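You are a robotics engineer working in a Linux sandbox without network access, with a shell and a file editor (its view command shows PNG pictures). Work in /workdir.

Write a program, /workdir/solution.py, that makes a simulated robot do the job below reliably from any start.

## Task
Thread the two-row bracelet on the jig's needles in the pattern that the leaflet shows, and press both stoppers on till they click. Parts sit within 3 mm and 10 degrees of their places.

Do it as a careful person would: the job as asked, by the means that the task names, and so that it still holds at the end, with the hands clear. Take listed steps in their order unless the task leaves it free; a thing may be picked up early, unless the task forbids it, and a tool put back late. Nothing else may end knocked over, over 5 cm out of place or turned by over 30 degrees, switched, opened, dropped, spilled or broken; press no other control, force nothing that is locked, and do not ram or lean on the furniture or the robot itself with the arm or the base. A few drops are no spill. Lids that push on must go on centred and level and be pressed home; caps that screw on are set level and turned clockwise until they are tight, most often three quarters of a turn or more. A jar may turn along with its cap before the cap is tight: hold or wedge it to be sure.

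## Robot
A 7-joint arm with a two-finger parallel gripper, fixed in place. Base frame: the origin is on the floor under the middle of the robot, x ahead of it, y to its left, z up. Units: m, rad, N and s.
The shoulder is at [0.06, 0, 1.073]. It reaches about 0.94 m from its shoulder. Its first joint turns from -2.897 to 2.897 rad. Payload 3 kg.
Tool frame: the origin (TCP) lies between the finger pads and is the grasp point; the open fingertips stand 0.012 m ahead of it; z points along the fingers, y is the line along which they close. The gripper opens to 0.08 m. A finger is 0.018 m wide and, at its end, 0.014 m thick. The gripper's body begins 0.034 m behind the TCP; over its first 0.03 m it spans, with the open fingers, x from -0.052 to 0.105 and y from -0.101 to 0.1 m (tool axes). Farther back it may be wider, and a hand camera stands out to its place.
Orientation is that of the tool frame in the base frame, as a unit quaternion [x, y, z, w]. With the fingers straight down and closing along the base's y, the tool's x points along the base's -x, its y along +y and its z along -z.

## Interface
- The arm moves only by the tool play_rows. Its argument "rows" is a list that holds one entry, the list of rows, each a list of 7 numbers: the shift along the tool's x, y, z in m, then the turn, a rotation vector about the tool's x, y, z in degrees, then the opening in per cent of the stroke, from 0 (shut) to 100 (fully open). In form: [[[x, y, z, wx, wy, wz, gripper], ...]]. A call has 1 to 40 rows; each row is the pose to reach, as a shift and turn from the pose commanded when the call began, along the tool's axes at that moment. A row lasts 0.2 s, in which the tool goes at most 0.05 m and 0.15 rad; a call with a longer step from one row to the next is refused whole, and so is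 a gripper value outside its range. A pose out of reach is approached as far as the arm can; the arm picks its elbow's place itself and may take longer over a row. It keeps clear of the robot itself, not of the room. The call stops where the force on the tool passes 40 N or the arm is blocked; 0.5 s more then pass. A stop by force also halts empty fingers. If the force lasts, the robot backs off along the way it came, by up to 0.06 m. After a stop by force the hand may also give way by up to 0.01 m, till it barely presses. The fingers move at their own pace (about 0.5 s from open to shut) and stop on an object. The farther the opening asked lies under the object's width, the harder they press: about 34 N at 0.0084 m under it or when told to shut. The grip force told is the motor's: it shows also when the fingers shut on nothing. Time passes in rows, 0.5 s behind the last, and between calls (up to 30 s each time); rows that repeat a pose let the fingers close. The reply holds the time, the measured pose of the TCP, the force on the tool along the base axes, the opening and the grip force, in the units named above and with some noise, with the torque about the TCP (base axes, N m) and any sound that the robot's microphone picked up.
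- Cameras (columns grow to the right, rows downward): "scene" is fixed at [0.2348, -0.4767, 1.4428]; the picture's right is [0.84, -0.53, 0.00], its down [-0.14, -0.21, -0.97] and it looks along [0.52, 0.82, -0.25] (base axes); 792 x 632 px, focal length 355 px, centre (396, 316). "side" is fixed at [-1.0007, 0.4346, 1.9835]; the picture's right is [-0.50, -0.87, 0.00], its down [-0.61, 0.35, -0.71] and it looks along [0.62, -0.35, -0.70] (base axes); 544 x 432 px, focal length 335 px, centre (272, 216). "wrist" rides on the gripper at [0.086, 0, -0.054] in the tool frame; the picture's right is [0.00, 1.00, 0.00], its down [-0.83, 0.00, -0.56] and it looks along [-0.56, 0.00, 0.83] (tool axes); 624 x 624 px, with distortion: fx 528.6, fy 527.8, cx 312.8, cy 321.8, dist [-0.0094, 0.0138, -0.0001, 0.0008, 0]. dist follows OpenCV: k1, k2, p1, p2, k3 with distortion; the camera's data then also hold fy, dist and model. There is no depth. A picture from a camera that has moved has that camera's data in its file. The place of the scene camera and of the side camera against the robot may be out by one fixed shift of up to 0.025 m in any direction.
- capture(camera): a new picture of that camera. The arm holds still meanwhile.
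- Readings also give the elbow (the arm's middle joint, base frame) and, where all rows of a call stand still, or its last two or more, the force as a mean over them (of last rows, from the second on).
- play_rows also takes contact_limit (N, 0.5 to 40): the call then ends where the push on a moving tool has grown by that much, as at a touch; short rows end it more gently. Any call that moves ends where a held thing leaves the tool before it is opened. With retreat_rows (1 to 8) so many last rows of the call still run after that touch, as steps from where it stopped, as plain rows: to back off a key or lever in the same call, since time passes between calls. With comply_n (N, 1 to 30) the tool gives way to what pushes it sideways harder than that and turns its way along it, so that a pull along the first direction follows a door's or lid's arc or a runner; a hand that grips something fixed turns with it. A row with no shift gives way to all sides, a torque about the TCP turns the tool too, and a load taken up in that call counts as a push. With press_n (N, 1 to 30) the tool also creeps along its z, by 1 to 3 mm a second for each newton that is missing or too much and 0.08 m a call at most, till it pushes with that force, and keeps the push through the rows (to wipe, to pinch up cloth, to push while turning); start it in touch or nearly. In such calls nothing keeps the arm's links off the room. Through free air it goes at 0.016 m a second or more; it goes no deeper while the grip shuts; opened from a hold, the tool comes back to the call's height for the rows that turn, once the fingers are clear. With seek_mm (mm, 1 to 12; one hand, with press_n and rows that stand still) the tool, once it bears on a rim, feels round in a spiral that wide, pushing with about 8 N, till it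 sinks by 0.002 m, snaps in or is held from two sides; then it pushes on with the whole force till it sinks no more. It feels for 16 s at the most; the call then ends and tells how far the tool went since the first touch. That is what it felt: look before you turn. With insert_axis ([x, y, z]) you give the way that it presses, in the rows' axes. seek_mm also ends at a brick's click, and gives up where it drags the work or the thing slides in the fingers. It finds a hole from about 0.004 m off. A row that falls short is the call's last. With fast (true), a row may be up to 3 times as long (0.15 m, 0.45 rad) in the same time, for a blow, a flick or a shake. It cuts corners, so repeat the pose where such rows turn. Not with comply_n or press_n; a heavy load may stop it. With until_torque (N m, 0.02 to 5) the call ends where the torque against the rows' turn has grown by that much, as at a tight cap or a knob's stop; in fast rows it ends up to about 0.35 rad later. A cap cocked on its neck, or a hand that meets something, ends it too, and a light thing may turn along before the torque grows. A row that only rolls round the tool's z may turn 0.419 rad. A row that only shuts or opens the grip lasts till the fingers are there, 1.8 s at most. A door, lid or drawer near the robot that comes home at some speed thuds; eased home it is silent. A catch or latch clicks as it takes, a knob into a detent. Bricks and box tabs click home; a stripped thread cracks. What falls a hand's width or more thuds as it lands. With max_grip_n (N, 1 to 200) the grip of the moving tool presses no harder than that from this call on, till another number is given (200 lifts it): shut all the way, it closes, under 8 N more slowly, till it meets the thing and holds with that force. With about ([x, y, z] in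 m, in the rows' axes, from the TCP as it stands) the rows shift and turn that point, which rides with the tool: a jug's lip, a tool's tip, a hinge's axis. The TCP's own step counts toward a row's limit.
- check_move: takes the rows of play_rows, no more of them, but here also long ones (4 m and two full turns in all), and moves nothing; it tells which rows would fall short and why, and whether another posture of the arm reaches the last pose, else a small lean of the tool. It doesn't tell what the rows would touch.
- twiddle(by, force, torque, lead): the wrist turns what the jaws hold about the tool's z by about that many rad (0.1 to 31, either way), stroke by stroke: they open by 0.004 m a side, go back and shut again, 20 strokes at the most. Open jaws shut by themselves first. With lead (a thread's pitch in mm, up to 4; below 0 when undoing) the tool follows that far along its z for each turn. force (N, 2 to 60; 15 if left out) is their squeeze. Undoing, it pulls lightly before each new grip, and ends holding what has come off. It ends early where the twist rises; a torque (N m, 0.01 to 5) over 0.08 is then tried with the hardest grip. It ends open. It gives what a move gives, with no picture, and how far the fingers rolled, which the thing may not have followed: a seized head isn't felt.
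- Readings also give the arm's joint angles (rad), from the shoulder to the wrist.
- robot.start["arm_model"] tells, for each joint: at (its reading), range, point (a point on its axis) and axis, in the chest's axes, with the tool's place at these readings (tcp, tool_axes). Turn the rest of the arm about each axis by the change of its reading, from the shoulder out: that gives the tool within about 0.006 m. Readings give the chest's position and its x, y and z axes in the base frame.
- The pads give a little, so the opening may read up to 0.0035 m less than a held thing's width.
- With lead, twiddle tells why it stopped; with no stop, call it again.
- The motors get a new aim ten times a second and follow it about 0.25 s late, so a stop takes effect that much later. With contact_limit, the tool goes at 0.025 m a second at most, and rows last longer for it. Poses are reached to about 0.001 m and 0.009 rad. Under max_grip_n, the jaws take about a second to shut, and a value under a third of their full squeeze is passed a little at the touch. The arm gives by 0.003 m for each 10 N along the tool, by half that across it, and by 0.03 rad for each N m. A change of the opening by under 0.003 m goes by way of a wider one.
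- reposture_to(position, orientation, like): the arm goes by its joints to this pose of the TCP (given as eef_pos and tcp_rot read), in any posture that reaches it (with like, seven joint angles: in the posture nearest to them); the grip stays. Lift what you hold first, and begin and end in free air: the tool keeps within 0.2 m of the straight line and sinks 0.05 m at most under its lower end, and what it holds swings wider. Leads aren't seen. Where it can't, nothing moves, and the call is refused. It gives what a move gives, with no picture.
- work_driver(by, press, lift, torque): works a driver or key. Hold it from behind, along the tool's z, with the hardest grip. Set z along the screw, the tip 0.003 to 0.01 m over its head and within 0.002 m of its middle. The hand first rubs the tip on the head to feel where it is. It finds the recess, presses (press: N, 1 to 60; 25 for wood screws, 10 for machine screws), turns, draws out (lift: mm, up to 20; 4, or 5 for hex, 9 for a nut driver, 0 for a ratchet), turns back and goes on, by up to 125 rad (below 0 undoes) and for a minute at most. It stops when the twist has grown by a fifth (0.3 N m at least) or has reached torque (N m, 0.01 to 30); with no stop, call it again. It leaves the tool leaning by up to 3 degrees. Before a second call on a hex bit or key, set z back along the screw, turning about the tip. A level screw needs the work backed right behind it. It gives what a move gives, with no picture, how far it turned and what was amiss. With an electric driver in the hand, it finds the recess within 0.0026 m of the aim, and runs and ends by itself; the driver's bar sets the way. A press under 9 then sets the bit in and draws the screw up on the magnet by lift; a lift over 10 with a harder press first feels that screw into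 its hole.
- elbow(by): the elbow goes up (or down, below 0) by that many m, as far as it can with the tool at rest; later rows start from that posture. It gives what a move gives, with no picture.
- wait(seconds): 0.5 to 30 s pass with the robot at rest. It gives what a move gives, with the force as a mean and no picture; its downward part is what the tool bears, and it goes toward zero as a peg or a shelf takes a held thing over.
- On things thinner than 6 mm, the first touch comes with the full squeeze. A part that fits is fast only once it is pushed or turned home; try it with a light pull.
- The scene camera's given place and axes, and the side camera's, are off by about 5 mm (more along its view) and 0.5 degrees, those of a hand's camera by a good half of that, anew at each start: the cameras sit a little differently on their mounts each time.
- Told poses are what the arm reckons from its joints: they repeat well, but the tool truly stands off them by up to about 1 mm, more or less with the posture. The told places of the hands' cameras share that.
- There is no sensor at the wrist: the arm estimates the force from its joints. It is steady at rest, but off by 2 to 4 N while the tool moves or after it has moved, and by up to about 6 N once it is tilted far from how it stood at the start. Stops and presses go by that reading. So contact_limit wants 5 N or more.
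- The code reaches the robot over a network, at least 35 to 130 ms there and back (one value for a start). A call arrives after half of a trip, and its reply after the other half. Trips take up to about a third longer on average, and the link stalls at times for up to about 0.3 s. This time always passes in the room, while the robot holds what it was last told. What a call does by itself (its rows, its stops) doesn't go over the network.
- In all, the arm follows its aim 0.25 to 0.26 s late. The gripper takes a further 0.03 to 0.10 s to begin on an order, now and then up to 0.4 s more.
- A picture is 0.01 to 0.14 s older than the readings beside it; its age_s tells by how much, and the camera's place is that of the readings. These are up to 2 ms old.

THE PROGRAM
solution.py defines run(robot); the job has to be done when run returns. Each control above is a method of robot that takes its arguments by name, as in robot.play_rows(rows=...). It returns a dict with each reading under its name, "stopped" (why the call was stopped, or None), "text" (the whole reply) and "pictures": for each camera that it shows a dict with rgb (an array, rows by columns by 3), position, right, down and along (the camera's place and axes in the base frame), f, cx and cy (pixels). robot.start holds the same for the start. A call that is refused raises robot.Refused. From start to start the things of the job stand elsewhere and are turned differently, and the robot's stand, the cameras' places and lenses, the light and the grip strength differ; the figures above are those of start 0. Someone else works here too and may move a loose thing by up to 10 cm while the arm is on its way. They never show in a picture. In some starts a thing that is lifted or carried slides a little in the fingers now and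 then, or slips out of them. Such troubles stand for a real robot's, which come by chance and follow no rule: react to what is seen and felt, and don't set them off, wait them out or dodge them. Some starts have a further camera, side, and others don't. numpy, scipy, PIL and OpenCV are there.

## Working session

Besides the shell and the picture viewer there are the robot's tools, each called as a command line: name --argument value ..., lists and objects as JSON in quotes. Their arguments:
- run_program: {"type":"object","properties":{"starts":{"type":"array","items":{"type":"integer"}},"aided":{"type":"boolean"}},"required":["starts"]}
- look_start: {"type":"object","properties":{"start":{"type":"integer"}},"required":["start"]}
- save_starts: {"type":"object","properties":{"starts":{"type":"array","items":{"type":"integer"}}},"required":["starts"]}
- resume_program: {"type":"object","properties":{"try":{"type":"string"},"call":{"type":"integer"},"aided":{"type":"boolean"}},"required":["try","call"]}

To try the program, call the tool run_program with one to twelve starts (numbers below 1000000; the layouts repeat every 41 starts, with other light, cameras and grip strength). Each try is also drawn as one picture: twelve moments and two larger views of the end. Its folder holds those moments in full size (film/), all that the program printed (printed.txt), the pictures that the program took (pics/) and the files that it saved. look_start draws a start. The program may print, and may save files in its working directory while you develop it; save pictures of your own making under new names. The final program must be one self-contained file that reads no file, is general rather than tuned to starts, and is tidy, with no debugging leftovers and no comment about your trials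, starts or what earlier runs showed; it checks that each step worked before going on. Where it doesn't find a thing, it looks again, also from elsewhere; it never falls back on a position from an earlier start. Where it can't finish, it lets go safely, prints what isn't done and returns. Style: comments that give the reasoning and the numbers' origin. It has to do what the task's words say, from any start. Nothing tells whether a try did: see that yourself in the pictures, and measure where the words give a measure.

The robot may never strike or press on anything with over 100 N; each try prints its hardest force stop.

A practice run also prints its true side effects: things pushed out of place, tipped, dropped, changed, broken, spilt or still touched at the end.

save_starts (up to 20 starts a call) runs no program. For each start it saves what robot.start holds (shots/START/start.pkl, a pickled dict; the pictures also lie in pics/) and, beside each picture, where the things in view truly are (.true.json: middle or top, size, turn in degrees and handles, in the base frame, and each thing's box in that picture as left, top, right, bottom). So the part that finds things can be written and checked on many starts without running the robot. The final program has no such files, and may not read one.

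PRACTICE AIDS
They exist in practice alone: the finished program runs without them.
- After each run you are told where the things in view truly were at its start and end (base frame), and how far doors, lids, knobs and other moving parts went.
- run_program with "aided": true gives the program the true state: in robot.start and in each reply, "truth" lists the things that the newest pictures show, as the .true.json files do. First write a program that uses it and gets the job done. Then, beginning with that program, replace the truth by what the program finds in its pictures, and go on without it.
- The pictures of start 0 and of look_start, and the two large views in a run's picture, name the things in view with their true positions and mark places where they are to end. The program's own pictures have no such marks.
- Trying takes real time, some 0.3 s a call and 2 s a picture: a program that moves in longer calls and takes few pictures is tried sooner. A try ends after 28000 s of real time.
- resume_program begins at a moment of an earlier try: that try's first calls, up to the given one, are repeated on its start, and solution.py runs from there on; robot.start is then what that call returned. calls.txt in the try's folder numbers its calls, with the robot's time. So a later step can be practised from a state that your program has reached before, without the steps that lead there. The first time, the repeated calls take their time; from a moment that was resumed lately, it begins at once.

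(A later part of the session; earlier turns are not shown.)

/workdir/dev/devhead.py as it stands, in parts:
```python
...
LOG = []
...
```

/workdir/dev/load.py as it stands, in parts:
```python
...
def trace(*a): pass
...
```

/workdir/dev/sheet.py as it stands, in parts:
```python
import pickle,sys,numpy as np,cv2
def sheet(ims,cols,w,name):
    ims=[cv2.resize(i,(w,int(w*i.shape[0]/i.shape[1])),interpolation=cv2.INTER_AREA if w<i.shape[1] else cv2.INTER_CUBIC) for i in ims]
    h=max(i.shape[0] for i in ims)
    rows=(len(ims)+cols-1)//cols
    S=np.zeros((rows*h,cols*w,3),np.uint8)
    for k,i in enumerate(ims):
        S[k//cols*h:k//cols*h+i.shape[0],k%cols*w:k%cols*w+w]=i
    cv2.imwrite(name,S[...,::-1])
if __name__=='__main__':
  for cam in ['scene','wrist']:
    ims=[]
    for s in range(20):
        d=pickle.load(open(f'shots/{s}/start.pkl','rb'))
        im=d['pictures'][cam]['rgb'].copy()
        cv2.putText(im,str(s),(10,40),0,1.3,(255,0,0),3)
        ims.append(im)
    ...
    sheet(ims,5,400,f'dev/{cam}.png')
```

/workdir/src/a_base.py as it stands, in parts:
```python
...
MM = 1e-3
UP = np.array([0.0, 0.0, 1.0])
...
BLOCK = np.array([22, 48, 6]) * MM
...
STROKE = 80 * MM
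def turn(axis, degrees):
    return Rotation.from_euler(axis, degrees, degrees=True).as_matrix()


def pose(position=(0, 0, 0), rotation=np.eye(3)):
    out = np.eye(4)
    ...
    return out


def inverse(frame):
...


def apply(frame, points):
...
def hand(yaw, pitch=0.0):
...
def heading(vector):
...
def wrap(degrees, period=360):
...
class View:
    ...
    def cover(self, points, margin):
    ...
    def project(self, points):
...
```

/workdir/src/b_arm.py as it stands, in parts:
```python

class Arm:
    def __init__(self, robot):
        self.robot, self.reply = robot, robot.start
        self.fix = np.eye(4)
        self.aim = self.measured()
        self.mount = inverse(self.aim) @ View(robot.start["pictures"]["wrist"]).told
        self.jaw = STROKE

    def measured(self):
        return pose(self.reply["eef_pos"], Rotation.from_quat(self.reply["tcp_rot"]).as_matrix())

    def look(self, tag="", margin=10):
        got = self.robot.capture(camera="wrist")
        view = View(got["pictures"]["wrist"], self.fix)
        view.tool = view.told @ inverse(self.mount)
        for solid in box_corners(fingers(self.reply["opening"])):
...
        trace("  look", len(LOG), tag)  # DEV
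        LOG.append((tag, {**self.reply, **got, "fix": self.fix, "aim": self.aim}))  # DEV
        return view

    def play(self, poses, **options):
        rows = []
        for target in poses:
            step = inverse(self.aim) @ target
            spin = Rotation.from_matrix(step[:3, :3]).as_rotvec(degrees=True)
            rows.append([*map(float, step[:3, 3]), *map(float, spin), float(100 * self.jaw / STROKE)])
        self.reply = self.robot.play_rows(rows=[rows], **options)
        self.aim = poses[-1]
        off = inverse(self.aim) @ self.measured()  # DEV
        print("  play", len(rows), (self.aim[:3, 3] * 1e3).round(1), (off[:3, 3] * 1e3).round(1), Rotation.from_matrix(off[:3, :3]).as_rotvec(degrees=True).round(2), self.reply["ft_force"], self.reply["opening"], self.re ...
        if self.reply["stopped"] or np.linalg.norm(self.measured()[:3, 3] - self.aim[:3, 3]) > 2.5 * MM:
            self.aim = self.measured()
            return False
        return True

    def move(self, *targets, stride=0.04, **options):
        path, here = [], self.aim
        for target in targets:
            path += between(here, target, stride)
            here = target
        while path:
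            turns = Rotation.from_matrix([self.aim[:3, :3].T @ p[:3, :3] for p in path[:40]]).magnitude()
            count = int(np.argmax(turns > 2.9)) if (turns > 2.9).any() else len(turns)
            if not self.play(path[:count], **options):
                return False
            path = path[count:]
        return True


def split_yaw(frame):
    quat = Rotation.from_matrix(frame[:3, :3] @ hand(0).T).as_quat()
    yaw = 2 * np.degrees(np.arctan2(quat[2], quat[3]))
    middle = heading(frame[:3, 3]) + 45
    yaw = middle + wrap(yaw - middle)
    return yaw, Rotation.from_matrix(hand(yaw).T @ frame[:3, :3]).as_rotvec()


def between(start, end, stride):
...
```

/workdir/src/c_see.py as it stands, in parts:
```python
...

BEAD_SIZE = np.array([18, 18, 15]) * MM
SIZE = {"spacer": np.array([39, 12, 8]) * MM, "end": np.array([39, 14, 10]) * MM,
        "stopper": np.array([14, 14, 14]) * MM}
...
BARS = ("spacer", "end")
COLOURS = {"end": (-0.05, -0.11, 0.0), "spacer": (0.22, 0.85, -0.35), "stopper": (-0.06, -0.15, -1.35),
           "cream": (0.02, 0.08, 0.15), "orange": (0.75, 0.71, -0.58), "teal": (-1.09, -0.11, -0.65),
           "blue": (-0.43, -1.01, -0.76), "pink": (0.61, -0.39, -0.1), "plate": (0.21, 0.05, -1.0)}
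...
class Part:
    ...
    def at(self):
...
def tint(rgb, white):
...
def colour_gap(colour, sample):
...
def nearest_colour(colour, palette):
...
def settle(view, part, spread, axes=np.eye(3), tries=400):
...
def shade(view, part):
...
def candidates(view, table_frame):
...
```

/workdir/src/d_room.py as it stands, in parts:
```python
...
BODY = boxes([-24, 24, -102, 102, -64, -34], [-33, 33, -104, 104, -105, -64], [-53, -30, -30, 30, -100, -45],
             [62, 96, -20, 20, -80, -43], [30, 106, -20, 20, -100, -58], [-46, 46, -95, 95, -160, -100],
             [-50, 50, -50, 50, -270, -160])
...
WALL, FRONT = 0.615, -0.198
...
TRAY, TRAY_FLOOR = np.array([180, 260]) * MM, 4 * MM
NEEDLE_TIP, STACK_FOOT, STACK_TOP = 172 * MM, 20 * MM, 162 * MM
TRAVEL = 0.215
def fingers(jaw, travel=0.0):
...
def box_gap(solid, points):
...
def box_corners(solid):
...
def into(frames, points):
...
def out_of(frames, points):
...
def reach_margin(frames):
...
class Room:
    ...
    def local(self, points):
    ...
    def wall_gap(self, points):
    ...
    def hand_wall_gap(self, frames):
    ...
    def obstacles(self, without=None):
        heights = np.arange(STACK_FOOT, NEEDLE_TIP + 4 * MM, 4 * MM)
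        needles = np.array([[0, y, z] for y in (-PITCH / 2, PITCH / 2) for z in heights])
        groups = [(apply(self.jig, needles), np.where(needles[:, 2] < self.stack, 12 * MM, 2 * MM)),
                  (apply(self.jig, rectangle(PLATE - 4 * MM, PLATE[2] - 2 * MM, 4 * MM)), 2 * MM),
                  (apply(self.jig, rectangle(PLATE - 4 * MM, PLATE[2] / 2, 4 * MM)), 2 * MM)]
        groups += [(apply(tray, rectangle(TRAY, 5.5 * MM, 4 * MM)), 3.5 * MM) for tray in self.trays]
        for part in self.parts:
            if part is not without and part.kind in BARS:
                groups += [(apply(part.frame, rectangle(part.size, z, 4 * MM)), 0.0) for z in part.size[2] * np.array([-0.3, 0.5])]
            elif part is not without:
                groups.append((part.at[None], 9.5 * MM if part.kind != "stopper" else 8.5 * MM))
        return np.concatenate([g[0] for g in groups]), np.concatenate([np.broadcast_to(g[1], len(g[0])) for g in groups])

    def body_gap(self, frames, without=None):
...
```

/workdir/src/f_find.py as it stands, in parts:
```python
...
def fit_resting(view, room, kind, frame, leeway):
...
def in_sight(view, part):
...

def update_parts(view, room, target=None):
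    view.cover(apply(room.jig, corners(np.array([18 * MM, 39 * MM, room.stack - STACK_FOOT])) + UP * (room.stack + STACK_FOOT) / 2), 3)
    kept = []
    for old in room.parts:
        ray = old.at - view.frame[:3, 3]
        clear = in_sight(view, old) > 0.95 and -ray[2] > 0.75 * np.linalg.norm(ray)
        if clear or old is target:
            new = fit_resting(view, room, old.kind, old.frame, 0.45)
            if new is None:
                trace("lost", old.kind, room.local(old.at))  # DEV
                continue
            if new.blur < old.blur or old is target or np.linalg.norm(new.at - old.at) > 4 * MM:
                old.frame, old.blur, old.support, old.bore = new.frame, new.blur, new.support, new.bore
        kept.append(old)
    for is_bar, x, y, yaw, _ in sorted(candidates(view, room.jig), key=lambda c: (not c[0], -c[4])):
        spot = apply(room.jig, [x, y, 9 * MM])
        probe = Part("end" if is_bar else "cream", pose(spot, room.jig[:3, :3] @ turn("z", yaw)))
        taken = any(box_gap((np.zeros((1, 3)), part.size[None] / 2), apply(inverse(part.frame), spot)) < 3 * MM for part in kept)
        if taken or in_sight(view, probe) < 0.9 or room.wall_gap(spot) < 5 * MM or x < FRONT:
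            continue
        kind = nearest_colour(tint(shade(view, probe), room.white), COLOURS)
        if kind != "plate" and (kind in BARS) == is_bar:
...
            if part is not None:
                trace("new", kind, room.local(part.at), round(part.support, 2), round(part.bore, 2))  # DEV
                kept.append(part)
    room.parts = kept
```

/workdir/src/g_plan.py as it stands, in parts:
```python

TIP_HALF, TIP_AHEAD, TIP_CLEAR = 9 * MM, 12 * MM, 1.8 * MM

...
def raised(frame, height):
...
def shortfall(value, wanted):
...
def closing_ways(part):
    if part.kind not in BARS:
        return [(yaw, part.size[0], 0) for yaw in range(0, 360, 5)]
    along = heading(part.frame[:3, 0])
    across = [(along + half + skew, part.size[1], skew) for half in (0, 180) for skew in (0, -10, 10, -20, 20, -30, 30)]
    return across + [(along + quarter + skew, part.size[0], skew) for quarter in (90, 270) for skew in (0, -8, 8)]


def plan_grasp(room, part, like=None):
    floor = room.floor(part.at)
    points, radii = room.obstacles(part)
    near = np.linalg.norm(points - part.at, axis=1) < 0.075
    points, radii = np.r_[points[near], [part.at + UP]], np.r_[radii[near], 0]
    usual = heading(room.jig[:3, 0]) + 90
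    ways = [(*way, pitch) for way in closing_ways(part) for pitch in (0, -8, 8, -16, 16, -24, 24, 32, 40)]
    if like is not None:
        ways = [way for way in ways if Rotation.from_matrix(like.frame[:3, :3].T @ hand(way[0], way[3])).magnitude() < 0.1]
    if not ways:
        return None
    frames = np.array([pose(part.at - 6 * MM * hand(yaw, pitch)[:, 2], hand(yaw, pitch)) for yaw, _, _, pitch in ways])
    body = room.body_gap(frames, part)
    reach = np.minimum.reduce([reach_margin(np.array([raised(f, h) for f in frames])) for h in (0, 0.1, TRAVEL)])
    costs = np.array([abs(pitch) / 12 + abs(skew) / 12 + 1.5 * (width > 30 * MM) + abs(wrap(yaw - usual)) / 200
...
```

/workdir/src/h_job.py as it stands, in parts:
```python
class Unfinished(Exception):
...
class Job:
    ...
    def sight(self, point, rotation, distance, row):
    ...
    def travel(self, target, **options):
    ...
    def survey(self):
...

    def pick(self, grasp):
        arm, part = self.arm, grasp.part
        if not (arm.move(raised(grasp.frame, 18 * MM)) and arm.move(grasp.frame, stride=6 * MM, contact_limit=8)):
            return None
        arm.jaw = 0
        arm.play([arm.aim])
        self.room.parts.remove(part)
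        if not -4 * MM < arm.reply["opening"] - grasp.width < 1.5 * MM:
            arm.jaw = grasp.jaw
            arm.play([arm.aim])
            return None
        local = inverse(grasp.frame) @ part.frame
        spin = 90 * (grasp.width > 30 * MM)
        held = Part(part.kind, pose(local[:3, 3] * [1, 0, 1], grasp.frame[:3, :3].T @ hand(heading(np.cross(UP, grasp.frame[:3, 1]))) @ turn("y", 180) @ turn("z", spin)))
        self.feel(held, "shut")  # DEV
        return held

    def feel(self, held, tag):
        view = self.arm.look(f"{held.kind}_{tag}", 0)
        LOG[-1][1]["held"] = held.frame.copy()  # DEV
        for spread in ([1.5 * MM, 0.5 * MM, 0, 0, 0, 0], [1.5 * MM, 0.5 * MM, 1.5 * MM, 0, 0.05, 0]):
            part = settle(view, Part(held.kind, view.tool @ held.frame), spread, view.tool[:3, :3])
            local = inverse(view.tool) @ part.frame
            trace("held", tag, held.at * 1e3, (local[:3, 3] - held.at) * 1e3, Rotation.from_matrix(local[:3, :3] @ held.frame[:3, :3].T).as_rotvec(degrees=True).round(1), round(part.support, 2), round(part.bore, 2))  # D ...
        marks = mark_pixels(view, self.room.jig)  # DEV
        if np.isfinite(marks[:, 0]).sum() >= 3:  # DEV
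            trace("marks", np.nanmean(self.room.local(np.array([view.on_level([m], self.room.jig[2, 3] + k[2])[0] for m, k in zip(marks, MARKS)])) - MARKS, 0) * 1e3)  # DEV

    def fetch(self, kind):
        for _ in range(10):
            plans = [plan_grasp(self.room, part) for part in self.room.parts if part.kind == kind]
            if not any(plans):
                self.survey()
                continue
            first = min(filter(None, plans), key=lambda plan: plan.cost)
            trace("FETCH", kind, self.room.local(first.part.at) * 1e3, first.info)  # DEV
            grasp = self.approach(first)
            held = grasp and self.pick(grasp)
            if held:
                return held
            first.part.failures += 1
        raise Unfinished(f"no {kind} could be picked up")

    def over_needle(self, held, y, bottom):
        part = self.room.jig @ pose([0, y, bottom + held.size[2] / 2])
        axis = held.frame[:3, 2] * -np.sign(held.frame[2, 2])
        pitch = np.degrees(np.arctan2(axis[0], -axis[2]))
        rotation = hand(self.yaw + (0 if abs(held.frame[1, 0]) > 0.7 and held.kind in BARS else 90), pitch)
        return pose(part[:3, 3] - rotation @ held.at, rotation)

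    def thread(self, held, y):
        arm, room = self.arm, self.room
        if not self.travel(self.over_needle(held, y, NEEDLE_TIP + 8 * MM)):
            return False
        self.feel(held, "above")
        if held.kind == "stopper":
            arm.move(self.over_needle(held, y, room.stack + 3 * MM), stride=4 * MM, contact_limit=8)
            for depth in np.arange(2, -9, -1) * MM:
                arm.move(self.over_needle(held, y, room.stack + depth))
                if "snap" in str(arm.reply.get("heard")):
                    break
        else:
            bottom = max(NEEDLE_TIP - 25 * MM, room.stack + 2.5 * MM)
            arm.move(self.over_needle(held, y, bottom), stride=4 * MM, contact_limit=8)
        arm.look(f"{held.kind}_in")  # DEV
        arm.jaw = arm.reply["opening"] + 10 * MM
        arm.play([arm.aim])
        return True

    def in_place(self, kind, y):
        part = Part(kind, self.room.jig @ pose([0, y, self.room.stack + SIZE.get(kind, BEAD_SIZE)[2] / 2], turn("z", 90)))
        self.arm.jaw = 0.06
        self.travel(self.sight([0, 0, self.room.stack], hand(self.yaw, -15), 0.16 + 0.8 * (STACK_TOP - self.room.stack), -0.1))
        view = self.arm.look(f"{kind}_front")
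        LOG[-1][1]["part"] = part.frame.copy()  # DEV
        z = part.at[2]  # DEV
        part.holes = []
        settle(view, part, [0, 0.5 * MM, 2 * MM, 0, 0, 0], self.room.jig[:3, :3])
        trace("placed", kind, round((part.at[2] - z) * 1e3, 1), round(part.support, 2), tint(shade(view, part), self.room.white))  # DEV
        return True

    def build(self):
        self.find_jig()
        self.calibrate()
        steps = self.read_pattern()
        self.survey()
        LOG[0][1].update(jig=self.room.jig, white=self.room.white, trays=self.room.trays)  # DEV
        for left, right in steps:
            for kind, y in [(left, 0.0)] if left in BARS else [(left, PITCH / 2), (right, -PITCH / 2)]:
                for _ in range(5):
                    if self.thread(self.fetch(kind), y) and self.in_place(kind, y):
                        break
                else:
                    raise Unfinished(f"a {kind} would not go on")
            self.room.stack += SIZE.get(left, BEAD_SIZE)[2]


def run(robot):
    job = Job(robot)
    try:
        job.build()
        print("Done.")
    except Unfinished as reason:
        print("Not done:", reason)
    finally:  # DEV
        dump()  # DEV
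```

```bash
cd /workdir && cat > dev/t.py <<'E'
exec(open('dev/load.py').read())
rooms=pickle.load(open('dev/rooms.pkl','rb'))
jig,white,trays,parts=rooms[0]
room=Room(jig,white); room.trays=trays; room.parts=[Part(k,f) for k,f in parts]; room.stack=0.1
p=min(room.parts,key=lambda p:np.linalg.norm(room.local(p.at)-[.158,.315,0]))
for pitch in (28,32,40):
  for y in range(215,290,10):
    F=np.array([pose(p.at-6*MM*hand(y,pitch)[:,2],hand(y,pitch))])
    pts=room.local(out_of(F,box_corners(BODY).reshape(-1,3))[0])
    ob,ra=room.obstacles(p); g=box_gap(BODY,into(F,ob))[0]-ra
    print(pitch,y,np.array([room.body_gap(F,p)[0],((WALL-pts[:,0]-abs(pts[:,1]))/2**.5).min(),room.hand_wall_gap(F)[0],pts[:,2].min(),g.min()])*1e3,room.local(ob[g.argmin()])*1e3,[round(float(reach_margin(raised(F[0],h)[None])[0]*1e3)) for h in (0,.1,TRAVEL)])
E
python dev/t.py
```

```text
28 215 [ 7.98 15.49 13.6  27.65  7.98] [ 88.35 293.17  11.5 ] [-17, -2, 0]
28 225 [ 6.67 26.6  24.87 27.65  6.67] [ 88.35 293.17  11.5 ] [-10, 7, 9]
28 235 [ 6.75 36.91 31.16 27.65  6.75] [ 88.35 293.17  11.5 ] [-5, 13, 16]
28 245 [ 6.81 34.39 16.38 27.65  6.81] [ 88.35 293.17  11.5 ] [-2, 16, 20]
28 255 [ 6.66 33.88 11.15 27.65  6.66] [ 88.35 293.17  11.5 ] [-1, 17, 21]
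28 265 [ 6.99 35.38  7.03 27.65  6.99] [ 88.35 293.17  11.5 ] [-2, 11, 12]
28 275 [ 3.61 35.39  3.61 27.65 11.44] [ 88.35 293.17  11.5 ] [-5, -2, 0]
28 285 [-2.73 33.88 -2.73 27.65 14.77] [ 88.35 293.17  11.5 ] [-16, -14, -11]
32 215 [ 4.1  17.36 16.2  22.66  4.1 ] [ 88.35 293.17  11.5 ] [-12, 5, 8]
32 225 [ 1.87 28.9  28.08 22.66  1.87] [ 88.35 293.17  11.5 ] [-4, 14, 18]
32 235 [ 1.68 42.61 33.97 22.66  1.68] [ 88.35 293.17  11.5 ] [1, 21, 26]
32 245 [ 1.71 41.25 19.06 22.66  1.71] [ 88.35 293.17  11.5 ] [4, 24, 30]
32 255 [ 1.69 41.19 11.04 22.66  1.69] [ 88.35 293.17  11.5 ] [5, 24, 24]
32 265 [ 2.57 42.92  6.65 22.66  2.57] [ 88.35 293.17  11.5 ] [4, 9, 10]
32 275 [ 2.4  42.93  2.4  22.66  8.33] [ 88.35 293.17  11.5 ] [-6, -5, -2]
32 285 [-3.61 41.19 -3.61 22.66 11.53] [ 88.35 293.17  11.5 ] [-19, -16, -13]
40 215 [-2.45 21.08 21.08 12.5  -2.45] [ 88.35 293.17  11.5 ] [-3, 17, 23]
40 225 [-6.44 33.48 33.48 12.5  -6.44] [ 88.35 293.17  11.5 ] [5, 26, 34]
40 235 [-8.18 47.92 39.21 12.5  -8.18] [ 88.35 293.17  11.5 ] [10, 33, 42]
40 245 [-8.43 53.88 24.05 12.5  -8.43] [ 88.35 293.17  11.5 ] [13, 37, 42]
40 255 [-7.38 54.65  9.63 12.5  -7.38] [ 88.35 293.17  11.5 ] [13, 24, 24]
40 265 [-4.88 56.81  5.35 12.5  -4.88] [ 88.35 293.17  11.5 ] [1, 3, 6]
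40 275 [-1.09 56.81 -1.09 12.5   3.26] [ 88.35 293.17  11.5 ] [-17, -14, -9]
40 285 [-6.1  54.65 -6.1  12.5   3.5 ] [100.84 262.97   5.5 ] [-12, -13, -19]
```

```bash
cd /workdir && python - <<'E'
b=open('src/b_arm.py').read()
a=b.index('def split_yaw')
b='''

class Arm:
    def __init__(self, robot):
        self.robot, self.reply = robot, robot.start
        self.fix, self.mounts, self.mount = np.eye(4), [], None
        self.aim, self.jaw = self.measured(), STROKE

    def measured(self):
        return pose(self.reply["eef_pos"], Rotation.from_quat(self.reply["tcp_rot"]).as_matrix())

    def look(self, tag="", margin=10):
        got = self.robot.capture(camera="wrist")
        view = View(got["pictures"]["wrist"], self.fix)
        if len(self.mounts) < 20:
            self.mounts.append(inverse(self.measured()) @ view.told)
            mounts = np.array(self.mounts)
            self.mount = pose(mounts[:, :3, 3].mean(0), Rotation.from_matrix(mounts[:, :3, :3]).mean().as_matrix())
        self.aim = view.tool = view.told @ inverse(self.mount)
        for solid in box_corners(fingers(self.reply["opening"])):
            view.cover(apply(view.tool, solid), margin)
        trace("  look", len(LOG), tag)  # DEV
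        LOG.append((tag, {**self.reply, **got, "fix": self.fix, "aim": self.aim}))  # DEV
        return view

    def play(self, poses, **options):
        rows = []
        for target in poses:
            step = inverse(self.aim) @ target
            spin = Rotation.from_matrix(step[:3, :3]).as_rotvec(degrees=True)
            rows.append([*map(float, step[:3, 3]), *map(float, spin), float(100 * self.jaw / STROKE)])
        self.reply = self.robot.play_rows(rows=[rows], **options)
        off = inverse(poses[-1]) @ self.measured()  # DEV
        trace("  play", len(rows), (poses[-1][:3, 3] * 1e3).round(1), (off[:3, 3] * 1e3).round(1), self.reply["ft_force"], self.reply["opening"], self.reply["clock"], self.reply.get("heard", ""), self.reply["stopped"])  # DEV
        self.aim = self.measured() if self.reply["stopped"] else poses[-1]
        return not self.reply["stopped"]

    def grip(self, jaw):
        self.jaw = min(jaw, STROKE)
        self.play([self.aim])
        return self.reply["opening"]

    def lag(self):
        return np.linalg.norm(self.measured()[:3, 3] - self.aim[:3, 3])

    def move(self, *targets, stride=0.04, **options):
        path, here = [], self.aim
        for target in targets:
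            path += between(here, target, stride)
            here = target
        while path:
            turns = Rotation.from_matrix([self.aim[:3, :3].T @ p[:3, :3] for p in path[:40]]).magnitude()
            count = int(np.argmax(turns > 2.9)) if (turns > 2.9).any() else len(turns)
            if not self.play(path[:count], **options):
                return False
            path = path[count:]
            if self.lag() > 2 * MM and (not self.play([self.aim] * 3) or self.lag() > 3 * MM):
                self.aim = self.measured()
                return False
        return True


'''+b[a:]
open('src/b_arm.py','w').write(b)

c=open('src/c_see.py').read()
c=c.replace("BEAD_SIZE = np.array([18, 18, 15]) * MM","BEAD_SIZE = np.array([17, 17, 14.85]) * MM")
open('src/c_see.py','w').write(c)
r=open('src/d_room.py').read()
r=r.replace("172 * MM, 20 * MM, 162 * MM","171 * MM, 20 * MM, 161 * MM").replace("9.5 * MM if part.kind","9 * MM if part.kind")
open('src/d_room.py','w').write(r)

f=open('src/f_find.py').read()
a=f.index('        kept.append(old)')
f=f[:a]+'''        kept.append(old)
    room.parts = []
    for part in sorted(kept, key=lambda part: -part.support):
        if all(np.linalg.norm(part.at - other.at) > 10 * MM for other in room.parts):
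            room.parts.append(part)
    for is_bar, x, y, yaw, _ in sorted(candidates(view, room.jig), key=lambda c: (not c[0], -c[4])):
        spot = apply(room.jig, [x, y, 9 * MM])
        probe = Part("end" if is_bar else "cream", pose(spot, room.jig[:3, :3] @ turn("z", yaw)))
        if steepness(view, probe) < 0.7 or in_sight(view, probe) < 0.9 or room.wall_gap(spot) < 5 * MM or x < FRONT:
            continue
        kind = nearest_colour(tint(shade(view, probe), room.white), COLOURS)
        if kind == "plate" or (kind in BARS) != is_bar or any(hides(view, part, spot) for part in room.parts):
            continue
        part = fit_resting(view, room, kind, probe.frame, 0.25)
        if part is not None and all(np.linalg.norm(part.at - other.at) > 10 * MM for other in room.parts):
            trace("new", kind, room.local(part.at) * 1e3, round(part.support, 2), round(part.bore, 2))  # DEV
            room.parts.append(part)
'''
f=f.replace('''        ray = old.at - view.frame[:3, 3]
        clear = in_sight(view, old) > 0.95 and -ray[2] > 0.75 * np.linalg.norm(ray)
        if clear or old is target:''','''        if old is target or (steepness(view, old) > 0.75 and in_sight(view, old) > 0.95):''')
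f=f.replace('''def update_parts''','''def steepness(view, part):
    ray = view.frame[:3, 3] - part.at
    return ray[2] / np.linalg.norm(ray)


def hides(view, part, point):
    hull = cv2.convexHull(view.project(apply(part.frame, part.hull)).astype(np.float32))
    return cv2.pointPolygonTest(hull, view.project(point), True) > -2


def update_parts''').replace("room.local(old.at))","room.local(old.at) * 1e3)")
open('src/f_find.py','w').write(f)

g=open('src/g_plan.py').read()
g=g.replace("for quarter in (90, 270) for skew in (0, -8, 8)]","for quarter in (90, 270) for skew in (0, -6, 6)]")
g=g.replace("(0, -8, 8, -16, 16, -24, 24, 32, 40)","(0, -8, 8, -16, 16, -24, 24, 28, 32, 40)")
g+='''

def threading_pose(room, held, y):
    axis = held.frame[:3, 2]
    axis = -axis if axis[2] > 0 and held.kind != "stopper" else axis
    along = held.frame[:3, 0] if held.kind in BARS else np.cross([0, 1, 0], axis) / np.hypot(axis[0], axis[2])
    in_hand = np.c_[along, np.cross(axis, along), axis]
    centre = apply(room.jig, [0, y, NEEDLE_TIP + held.size[2] / 2])
    rotations = [room.jig[:3, :3] @ turn("z", quarter) @ in_hand.T for quarter in (90, -90)]
    frames = [pose(centre - rotation @ held.at, rotation) for rotation in rotations]
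    deep = np.array([raised(frame, -min(THREAD_DEPTH, NEEDLE_TIP - room.stack)) for frame in frames])
    turning = abs(wrap(np.array([split_yaw(frame)[0] for frame in frames]) - heading(room.jig[:3, 0]) - 60))
    costs = turning / 100 + 8 * shortfall(room.body_gap(deep), 10 * MM) + 4 * shortfall(reach_margin(deep), 25 * MM)
    return frames[costs.argmin()]
'''
g=g.replace("TIP_HALF, TIP_AHEAD,","THREAD_DEPTH = 25 * MM\nTIP_HALF, TIP_AHEAD,",1)
open('src/g_plan.py','w').write(g)

h=open('src/h_job.py').read()
a=h.index('    def pick(self'); b=h.index('    def fetch')
h=h[:a]+'''    def pick(self, grasp):
        arm, part = self.arm, grasp.part
        if not arm.move(raised(grasp.frame, 18 * MM)):
            return None
        if not arm.move(grasp.frame, stride=6 * MM, contact_limit=8):
            if arm.aim[2, 3] - grasp.frame[2, 3] > 2.5 * MM:
                return None
            arm.move(raised(arm.aim, 0.7 * MM))
        if not -3.5 * MM < arm.grip(0) - grasp.width < 1.5 * MM:
            arm.grip(grasp.jaw)
            return None
        self.room.parts.remove(part)
        view = arm.look(f"{part.kind}_shut", 0)
        level = np.c_[np.cross(view.tool[:3, 1], UP), view.tool[:3, 1], UP]
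        part = Part(part.kind, part.frame.copy())
        part.at[:] -= level[:, 1] * (level[:, 1] @ (part.at - view.tool[:3, 3]))
        if part.kind in BARS and grasp.width < 30 * MM:
            part.frame[:3, :3] = turn("z", wrap(heading(level[:, 0]) - heading(part.frame[:3, 0]), 180)) @ part.frame[:3, :3]
        before = part.at.copy()  # DEV
        settle(view, part, [1.2 * MM, 0.3 * MM, 0, 0, 0, 0.08 * (grasp.width > 30 * MM)], level)
        part.frame = inverse(view.tool) @ part.frame
        LOG[-1][1]["held"] = part.frame.copy()  # DEV
        trace("shut", part.at * 1e3, "moved", (apply(view.tool, part.at) - before) @ level * 1e3, round(part.support, 2), round(part.bore, 2))  # DEV
        return part

    def still_held(self, held):
        if self.arm.reply["opening"] < 4 * MM:
            return None
        view = self.arm.look(f"{held.kind}_above", 0)
        LOG[-1][1]["held"] = held.frame.copy()  # DEV
        fits = []
        for spread in ([0.5 * MM, 0.3 * MM, 0, 0, 0, 0], [2 * MM, 0.3 * MM, 2 * MM, 0, 0.1, 0]):
            part = settle(view, Part(held.kind, view.tool @ held.frame), spread, view.tool[:3, :3])
            part.frame = inverse(view.tool) @ part.frame
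            fits.append(part)
        trace("above", *[f"{(p.at - held.at) * 1e3} {Rotation.from_matrix(p.frame[:3, :3] @ held.frame[:3, :3].T).as_rotvec(degrees=True)[1]:.1f} {p.support:.2f} {p.bore:.2f} |" for p in fits])  # DEV
        same, moved = fits
        if abs(same.at[0] - held.at[0]) < 0.9 * MM and same.support + same.bore > moved.support + moved.bore - 0.25:
            return held
        trace("SLID")  # DEV
        return moved

'''+h[b:]
a=h.index('    def over_needle'); b=h.index('    def build')
h=h[:a]+'''    def thread(self, held, y):
        arm, room = self.arm, self.room
        depth = min(THREAD_DEPTH, NEEDLE_TIP - room.stack - 2.5 * MM)
        self.travel(raised(threading_pose(room, held, y), 8 * MM))
        for shift in np.array([0, 0, 1.3, -1.3, 2.6, -2.6, 4, -4]) * MM:
            held = self.still_held(held)
            if held is None:
                return
            level = threading_pose(room, held, y)
            level[:3, 3] += shift * np.cross(level[:3, 1], UP)
            arm.move(raised(level, 3 * MM))
            if arm.move(raised(level, -depth), stride=4 * MM, contact_limit=8) or level[2, 3] - arm.aim[2, 3] > 6 * MM:
                break
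            trace("MISS", shift * 1e3, round((level[2, 3] - arm.aim[2, 3]) * 1e3, 1))  # DEV
            arm.move(raised(level, 8 * MM))
        else:
            raise Unfinished("DEV no entry")
        if held.kind == "stopper":
            self.press(level)
        aim = arm.aim  # DEV
        arm.look(f"{held.kind}_in")  # DEV
        arm.aim = aim  # DEV
        arm.grip(arm.reply["opening"] + 10 * MM)

    def press(self, level):
        arm = self.arm
        for depth in NEEDLE_TIP - self.room.stack + np.arange(-1, 9) * MM:
            arm.play([raised(level, -depth)])
            if "snap" in str(arm.reply.get("heard")) or arm.reply["ft_force"][2] > 28:
                break
        clicked = "snap" in str(arm.reply.get("heard"))
        arm.play([raised(arm.aim, arm.measured()[2, 3] - arm.aim[2, 3])])
        trace("CLICK" if clicked else "NOCLICK")  # DEV
        return clicked

    def in_place(self, kind, y):
        room = self.room
        self.arm.jaw = max(self.arm.jaw, 30 * MM)
        self.arm.move(raised(self.arm.aim, max(0, room.jig[2, 3] + TRAVEL - self.arm.aim[2, 3])))
        self.arm.jaw = STROKE
        for yaw, pitch in ((0, -15), (30, 0), (-30, -5)):
            distance = 0.16 + 0.8 * (STACK_TOP - room.stack)
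            self.travel(self.sight([0, 0, room.stack], hand(self.yaw + yaw, pitch), distance, -0.1))
            view = self.arm.look(f"{kind}_front")
            part = Part(kind, room.jig @ pose([0, y, room.stack + SIZE.get(kind, BEAD_SIZE)[2] / 2], turn("z", 90)))
            LOG[-1][1]["part"] = part.frame.copy()  # DEV
            height, part.holes = part.at[2], []
            settle(view, part, [0, 0.5 * MM, 1.2 * MM, 0, 0, 0], room.jig[:3, :3])
            gap = colour_gap(tint(shade(view, part), room.white), COLOURS[kind])
            trace("placed", kind, round((part.at[2] - height) * 1e3, 1), round(part.support, 2), round(gap, 2))  # DEV
            if part.support > 0.4 and gap < 0.45 and abs(part.at[2] - height) < 3 * MM:
                return True
        return False

'''+h[b:]
h=h.replace('''                    if self.thread(self.fetch(kind), y) and self.in_place(kind, y):
                        break
''','''                    self.thread(self.fetch(kind), y)
                    if self.in_place(kind, y):
                        break
                    trace("NOT PLACED")  # DEV
                    self.survey()
''')
h=h.replace('''        for _ in range(10):
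            plans''','''        for _ in range(6):
            plans''')
h=h.replace('''        print("Done.")''','''        print("The bracelet is threaded and both stoppers have clicked.")''')
open('src/h_job.py','w').write(h)
E
sh dev/mk.sh
cat > dev/sum.sh <<'E'
cd /workdir
for d in "$@"; do echo "== $d  $(grep -c '^shut' $d/trace.txt) picks"; awk '
/^FETCH/{f=$0; shown=0}
function hdr(){ if(!shown){print substr(f,1,150); shown=1} }
/^above/{ab=$0}
/^  look/{lk=$2}
/^SLID/{hdr(); print "   SLID #" lk, ab}
/^(MISS|NOT|NOCLICK|seen False|SET|SHIFT|BLOCK|RE)/{hdr(); print "   #" lk, $0}
/^  play/ && !/None$/ && !/changed by as much/{hdr(); print "   #" lk, substr($0,1,220)}
/^placed/ && ($4<0.5 || $5>0.38 || $3>2 || $3<-2){hdr(); print "   #" lk, $0}
' $d/trace.txt; done
E
```

```text
(no output)
```

run_program --starts '[2,9,11,7,13,15]'

```text
start 2: the program ran to its end; ended at 552 s after 413 calls; force stops 0; side effects: none; picture: runs/012_start2/film.png
truly, at the start (base frame, m): end bar middle [0.519, 0.338, 0.749], turned 5.0 degrees; teal barrel bead middle [0.257, 0.453, 0.747], turned -123.0 degrees; cream barrel bead middle [0.108, 0.473, 0.747], turned 88.0 degrees; spacer bar middle [0.301, 0.375, 0.744], turned 50.0 degrees; cream barrel bead middle [0.301, 0.643, 0.747], turned -51.0 degrees; orange barrel bead middle [-0.039, 0.641, 0.747], turned 176.0 degrees; spacer bar middle [0.312, 0.284, 0.744], turned -169.0 degrees; orange barrel bead middle [0.223, 0.541, 0.751], turned -96.0 degrees; teal barrel bead middle [0.023, 0.724, 0.747], turned -42.0 degrees; teal barrel bead middle [0.134, 0.834, 0.747], turned -147.0 degrees; orange barrel bead middle [0.023, 0.568, 0.747], turned 128.0 degrees; spacer bar middle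 [0.582, 0.311, 0.748], turned 117.0 degrees; orange barrel bead middle [0.217, 0.411, 0.747], turned -44.0 degrees; cream barrel bead middle [0.32, 0.581, 0.747], turned -87.0 degrees; spacer bar middle [0.662, 0.379, 0.744], turned 128.0 degrees; cream barrel bead middle [0.167, 0.716, 0.751], turned 55.0 degrees
truly, at the end (base frame, m): end bar middle [0.357, 0.456, 0.765], turned -45.0 degrees; teal barrel bead middle [0.362, 0.449, 0.823], turned -132.0 degrees; cream barrel bead middle [0.363, 0.449, 0.777], turned 81.0 degrees; spacer bar middle [0.355, 0.456, 0.811], turned 136.0 degrees; cream barrel bead middle [0.349, 0.463, 0.8], turned 25.0 degrees; orange barrel bead middle [0.348, 0.463, 0.823], turned 174.0 degrees; spacer bar middle [0.356, 0.455, 0.789], turned 135.0 degrees; orange barrel bead middle [0.363, 0.448, 0.8], turned -97.0 degrees; teal barrel bead middle [0.348, 0.462, 0.777], turned -34.0 degrees; teal barrel bead middle [0.363, 0.449, 0.883], turned -102.0 degrees; orange barrel bead middle [0.363, 0.448, 0.838], turned 127.0 degrees; spacer bar middle [0.356, 0.455, 0.872], turned -45.0 degrees; orange barrel bead middle [0.349, 0.462, 0.861], turned -131.0 degrees; cream barrel bead middle [0.349, 0.463, 0.883], turned -87.0 degrees; spacer bar middle [0.356, 0.455, 0.849], turned 135.0 degrees; cream barrel bead middle [0.363, 0.449, 0.861], turned -35.0 degrees
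The bracelet is threaded and both stoppers have clicked.

start 9: the program ran to its end; ended at 573 s after 401 calls; force stops 0; side effects: none; picture: runs/012_start9/film.png
truly, at the start (base frame, m): end bar middle [0.26, -0.403, 0.749], turned 17.0 degrees; teal barrel bead middle [0.857, -0.022, 0.747], turned -153.0 degrees; cream barrel bead middle [0.523, 0.037, 0.747], turned -90.0 degrees; spacer bar middle [0.237, -0.262, 0.744], turned 134.0 degrees; cream barrel bead middle [0.3, -0.187, 0.747], turned 128.0 degrees; orange barrel bead middle [0.77, 0.055, 0.751], turned -165.0 degrees; spacer bar middle [0.36, -0.576, 0.744], turned 55.0 degrees; orange barrel bead middle [0.781, -0.085, 0.747], turned -67.0 degrees; teal barrel bead middle [0.827, 0.073, 0.747], turned 101.0 degrees; teal barrel bead middle [0.664, 0.083, 0.751], turned 70.0 degrees; orange barrel bead middle [0.507, -0.073, 0.747], turned -162.0 degrees; spacer bar middle [0.428, -0.485, 0.744], turned -119.0 degrees; orange barrel bead middle [0.569, -0.164, 0.747], turned 14.0 degrees; cream barrel bead middle [0.361, -0.124, 0.747], turned 132.0 degrees; spacer bar middle [0.404, -0.105, 0.744], turned 92.0 degrees; cream barrel bead middle [0.731, 0.085, 0.751], turned -45.0 degrees
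truly, at the end (base frame, m): end bar middle [0.506, -0.206, 0.765], turned 46.0 degrees; teal barrel bead middle [0.499, -0.213, 0.884], turned -124.0 degrees; spacer bar middle [0.507, -0.206, 0.812], turned -136.0 degrees; cream barrel bead middle [0.513, -0.198, 0.884], turned 127.0 degrees; spacer bar middle [0.506, -0.206, 0.872], turned -135.0 degrees; spacer bar middle [0.506, -0.205, 0.849], turned -136.0 degrees; spacer bar middle [0.505, -0.206, 0.789], turned 45.0 degrees; end bar middle [0.506, -0.206, 0.896], turned 45.0 degrees; bead stopper middle [0.267, -0.523, 0.751], turned -31.0 degrees; two-hole bar tray middle [0.312, -0.395, 0.745], turned -135.0 degrees
Not done: no stopper could be picked up

start 11: the program ran to its end; ended at 563 s after 429 calls; force stops 0; side effects: string stopper is still touched; picture: runs/012_start11/film.png
truly, at the start (base frame, m): end bar middle [0.412, -0.128, 0.745], turned 2.0 degrees; teal barrel bead middle [0.484, 0.521, 0.751], turned 175.0 degrees; cream barrel bead middle [0.427, 0.339, 0.747], turned 17.0 degrees; spacer bar middle [0.597, -0.288, 0.744], turned -33.0 degrees; cream barrel bead middle [0.67, 0.374, 0.747], turned -18.0 degrees; orange barrel bead middle [0.429, 0.253, 0.747], turned 14.0 degrees; spacer bar middle [0.695, -0.057, 0.744], turned -118.0 degrees; orange barrel bead middle [0.445, 0.436, 0.747], turned 62.0 degrees; teal barrel bead middle [0.666, 0.57, 0.747], turned -129.0 degrees; teal barrel bead middle [0.481, 0.325, 0.751], turned 95.0 degrees; orange barrel bead middle [0.626, 0.324, 0.751], turned 104.0 degrees; spacer bar middle [0.639, -0.102, 0.748], turned 83.0 degrees; orange barrel bead middle [0.515, 0.095, 0.747], turned 0.0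 degrees; cream barrel bead middle [0.453, 0.221, 0.747], turned 115.0 degrees; spacer bar middle [0.491, -0.122, 0.748], turned 68.0 degrees; cream barrel bead middle [0.718, 0.389, 0.747], turned 113.0 degrees
truly, at the end (base frame, m): end bar middle [0.573, 0.141, 0.896], turned 90.0 degrees; teal barrel bead middle [0.574, 0.131, 0.883], turned 175.0 degrees; cream barrel bead middle [0.574, 0.152, 0.8], turned 19.0 degrees; spacer bar middle [0.573, 0.142, 0.872], turned 89.0 degrees; cream barrel bead middle [0.574, 0.132, 0.861], turned 58.0 degrees; orange barrel bead middle [0.573, 0.132, 0.8], turned 13.0 degrees; spacer bar middle [0.574, 0.141, 0.789], turned -90.0 degrees; orange barrel bead middle [0.574, 0.151, 0.823], turned 155.0 degrees; teal barrel bead middle [0.574, 0.151, 0.838], turned -83.0 degrees; teal barrel bead middle [0.573, 0.132, 0.823], turned -174.0 degrees; orange barrel bead middle [0.573, 0.132, 0.838], turned -163.0 degrees; spacer bar middle [0.574, 0.142, 0.849], turned 90.0 degrees; orange barrel bead middle [0.574, 0.151, 0.861], turned 69.0 degrees; cream barrel bead middle [0.573, 0.132, 0.777], turned 115.0 degrees; spacer bar middle [0.574, 0.141, 0.811], turned -90.0 degrees; cream barrel bead middle [0.574, 0.152, 0.883], turned -143.0 degrees
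Not done: DEV no entry

start 7: the program ran to its end; ended at 561 s after 397 calls; force stops 0; side effects: none; picture: runs/012_start7/film.png
truly, at the start (base frame, m): end bar middle [0.18, -0.642, 0.749], turned 140.0 degrees; teal barrel bead middle [0.677, -0.064, 0.747], turned 149.0 degrees; cream barrel bead middle [0.462, -0.11, 0.747], turned 95.0 degrees; spacer bar middle [0.344, -0.473, 0.744], turned 146.0 degrees; cream barrel bead middle [0.623, -0.123, 0.751], turned 17.0 degrees; orange barrel bead middle [0.786, -0.172, 0.747], turned 67.0 degrees; orange barrel bead middle [0.434, -0.273, 0.747], turned 86.0 degrees; teal barrel bead middle [0.358, -0.318, 0.747], turned -26.0 degrees; orange barrel bead middle [0.589, -0.002, 0.747], turned 0.0 degrees; spacer bar middle [0.274, -0.37, 0.744], turned 171.0 degrees; orange barrel bead middle [0.688, -0.322, 0.747], turned 16.0 degrees; cream barrel bead middle [0.3, -0.305, 0.747], turned 22.0 degrees; spacer bar middle [0.153, -0.429, 0.744], turned 70.0 degrees; cream barrel bead middle [0.405, -0.334, 0.747], turned 134.0 degrees; teal barrel bead middle [0.506, -0.091, 0.747], turned 144.0 degrees; end bar middle [0.339, -0.7, 0.745], turned -2.0 degrees
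truly, at the end (base frame, m): end bar middle [0.405, -0.406, 0.765], turned -133.0 degrees; spacer bar middle [0.406, -0.406, 0.849], turned 48.0 degrees; spacer bar middle [0.406, -0.405, 0.872], turned 44.0 degrees; cream barrel bead middle [0.413, -0.398, 0.884], turned -136.0 degrees; end bar middle [0.371, -0.75, 0.745], turned -4.0 degrees; blue barrel bead middle [0.539, -0.171, 0.751], turned -135.0 degrees; blue barrel bead middle [0.612, -0.245, 0.751], turned -135.0 degrees; barrel bead tray middle [0.575, -0.208, 0.745], turned -135.0 degrees; pink barrel bead middle [0.541, -0.242, 0.751], turned -135.0 degrees
Not done: no end could be picked up

start 13: the program ran to its end; ended at 558 s after 396 calls; force stops 1, the hardest at 40 N; side effects: string stopper is still touched; picture: runs/012_start13/film.png
truly, at the start (base frame, m): end bar middle [0.6, 0.234, 0.749], turned 73.0 degrees; spacer bar middle [0.358, 0.242, 0.744], turned 168.0 degrees; cream barrel bead middle [0.31, 0.277, 0.747], turned -161.0 degrees; orange barrel bead middle [0.333, 0.364, 0.747], turned -103.0 degrees; spacer bar middle [0.264, 0.339, 0.744], turned 16.0 degrees; orange barrel bead middle [0.237, 0.405, 0.747], turned -14.0 degrees; orange barrel bead middle [0.299, 0.509, 0.747], turned 44.0 degrees; spacer bar middle [0.393, 0.184, 0.744], turned -57.0 degrees; orange barrel bead middle [0.26, 0.506, 0.747], turned 125.0 degrees; spacer bar middle [0.629, 0.096, 0.744], turned -138.0 degrees; cream barrel bead middle [0.268, 0.599, 0.751], turned -55.0 degrees; teal barrel bead middle [0.264, 0.454, 0.747], turned -80.0 degrees; end bar middle [0.601, 0.374, 0.745], turned 135.0 degrees; bead stopper middle [0.632, 0.271, 0.751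], turned 32.0 degrees; bead stopper middle [0.507, 0.171, 0.751], turned -59.0 degrees; two-hole bar tray middle [0.525, 0.262, 0.745], turned -37.0 degrees
truly, at the end (base frame, m): end bar middle [0.356, 0.456, 0.765], turned 136.0 degrees; teal barrel bead middle [0.362, 0.448, 0.883], turned 79.0 degrees; spacer bar middle [0.355, 0.456, 0.872], turned 135.0 degrees; cream barrel bead middle [0.363, 0.448, 0.777], turned -157.0 degrees; spacer bar middle [0.356, 0.456, 0.811], turned -45.0 degrees; orange barrel bead middle [0.362, 0.448, 0.8], turned -31.0 degrees; teal barrel bead middle [0.362, 0.449, 0.823], turned -54.0 degrees; spacer bar middle [0.355, 0.456, 0.789], turned -45.0 degrees; orange barrel bead middle [0.363, 0.449, 0.838], turned 140.0 degrees; cream barrel bead middle [0.363, 0.449, 0.861], turned -4.0 degrees; spacer bar middle [0.356, 0.456, 0.849], turned -42.0 degrees; cream barrel bead middle [0.349, 0.463, 0.883], turned -111.0 degrees; end bar middle [0.355, 0.455, 0.896], turned 135.0 degrees; bead stopper middle [0.354, 0.459, 0.928], turned 113.0 degrees; bead stopper middle [0.507, 0.172, 0.751], turned -59.0 degrees; pink barrel bead middle [0.192, 0.592, 0.751], turned -45.0 degrees
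Not done: DEV no entry

start 15: the program ran to its end; ended at 586 s after 404 calls; force stops 1, the hardest at 40 N; side effects: none; picture: runs/012_start15/film.png
truly, at the start (base frame, m): end bar middle [0.362, -0.179, 0.745], turned 101.0 degrees; teal barrel bead middle [0.491, 0.011, 0.747], turned -176.0 degrees; cream barrel bead middle [0.529, 0.291, 0.751], turned 170.0 degrees; spacer bar middle [0.478, -0.248, 0.748], turned -14.0 degrees; cream barrel bead middle [0.538, 0.074, 0.751], turned 104.0 degrees; orange barrel bead middle [0.348, -0.101, 0.747], turned 84.0 degrees; spacer bar middle [0.549, -0.355, 0.748], turned 94.0 degrees; orange barrel bead middle [0.362, 0.188, 0.747], turned -125.0 degrees; teal barrel bead middle [0.342, 0.259, 0.747], turned 147.0 degrees; teal barrel bead middle [0.661, 0.187, 0.747], turned 119.0 degrees; orange barrel bead middle [0.361, 0.349, 0.747], turned -73.0 degrees; spacer bar middle [0.435, -0.07, 0.744], turned -98.0 degrees; orange barrel bead middle [0.334, -0.014, 0.747], turned -82.0 degrees; cream barrel bead middle [0.404, -0.038, 0.747], turned -35.0 degrees; spacer bar middle [0.653, -0.313, 0.744], turned -127.0 degrees; cream barrel bead middle [0.364, 0.288, 0.747], turned 38.0 degrees
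truly, at the end (base frame, m): end bar middle [0.503, -0.07, 0.765], turned 90.0 degrees; teal barrel bead middle [0.503, -0.061, 0.838], turned -11.0 degrees; cream barrel bead middle [0.503, -0.081, 0.777], turned 139.0 degrees; spacer bar middle [0.504, -0.07, 0.789], turned 90.0 degrees; cream barrel bead middle [0.504, -0.06, 0.884], turned 98.0 degrees; orange barrel bead middle [0.504, -0.08, 0.838], turned 123.0 degrees; spacer bar middle [0.503, -0.071, 0.811], turned 90.0 degrees; orange barrel bead middle [0.503, -0.061, 0.823], turned -66.0 degrees; teal barrel bead middle [0.503, -0.061, 0.777], turned 148.0 degrees; teal barrel bead middle [0.661, 0.187, 0.747], turned 119.0 degrees; orange barrel bead middle [0.503, -0.082, 0.8], turned -68.0 degrees; spacer bar middle [0.503, -0.07, 0.872], turned -89.0 degrees; orange barrel bead middle [0.503, -0.061, 0.861], turned -161.0 degrees; cream barrel bead middle [0.503, -0.081, 0.861], turned -15.0 degrees; spacer bar middle [0.503, -0.071, 0.849], turned -89.0 degrees; cream barrel bead middle [0.503, -0.061, 0.8], turned 97.0 degrees
Not done: no teal could be picked up
```

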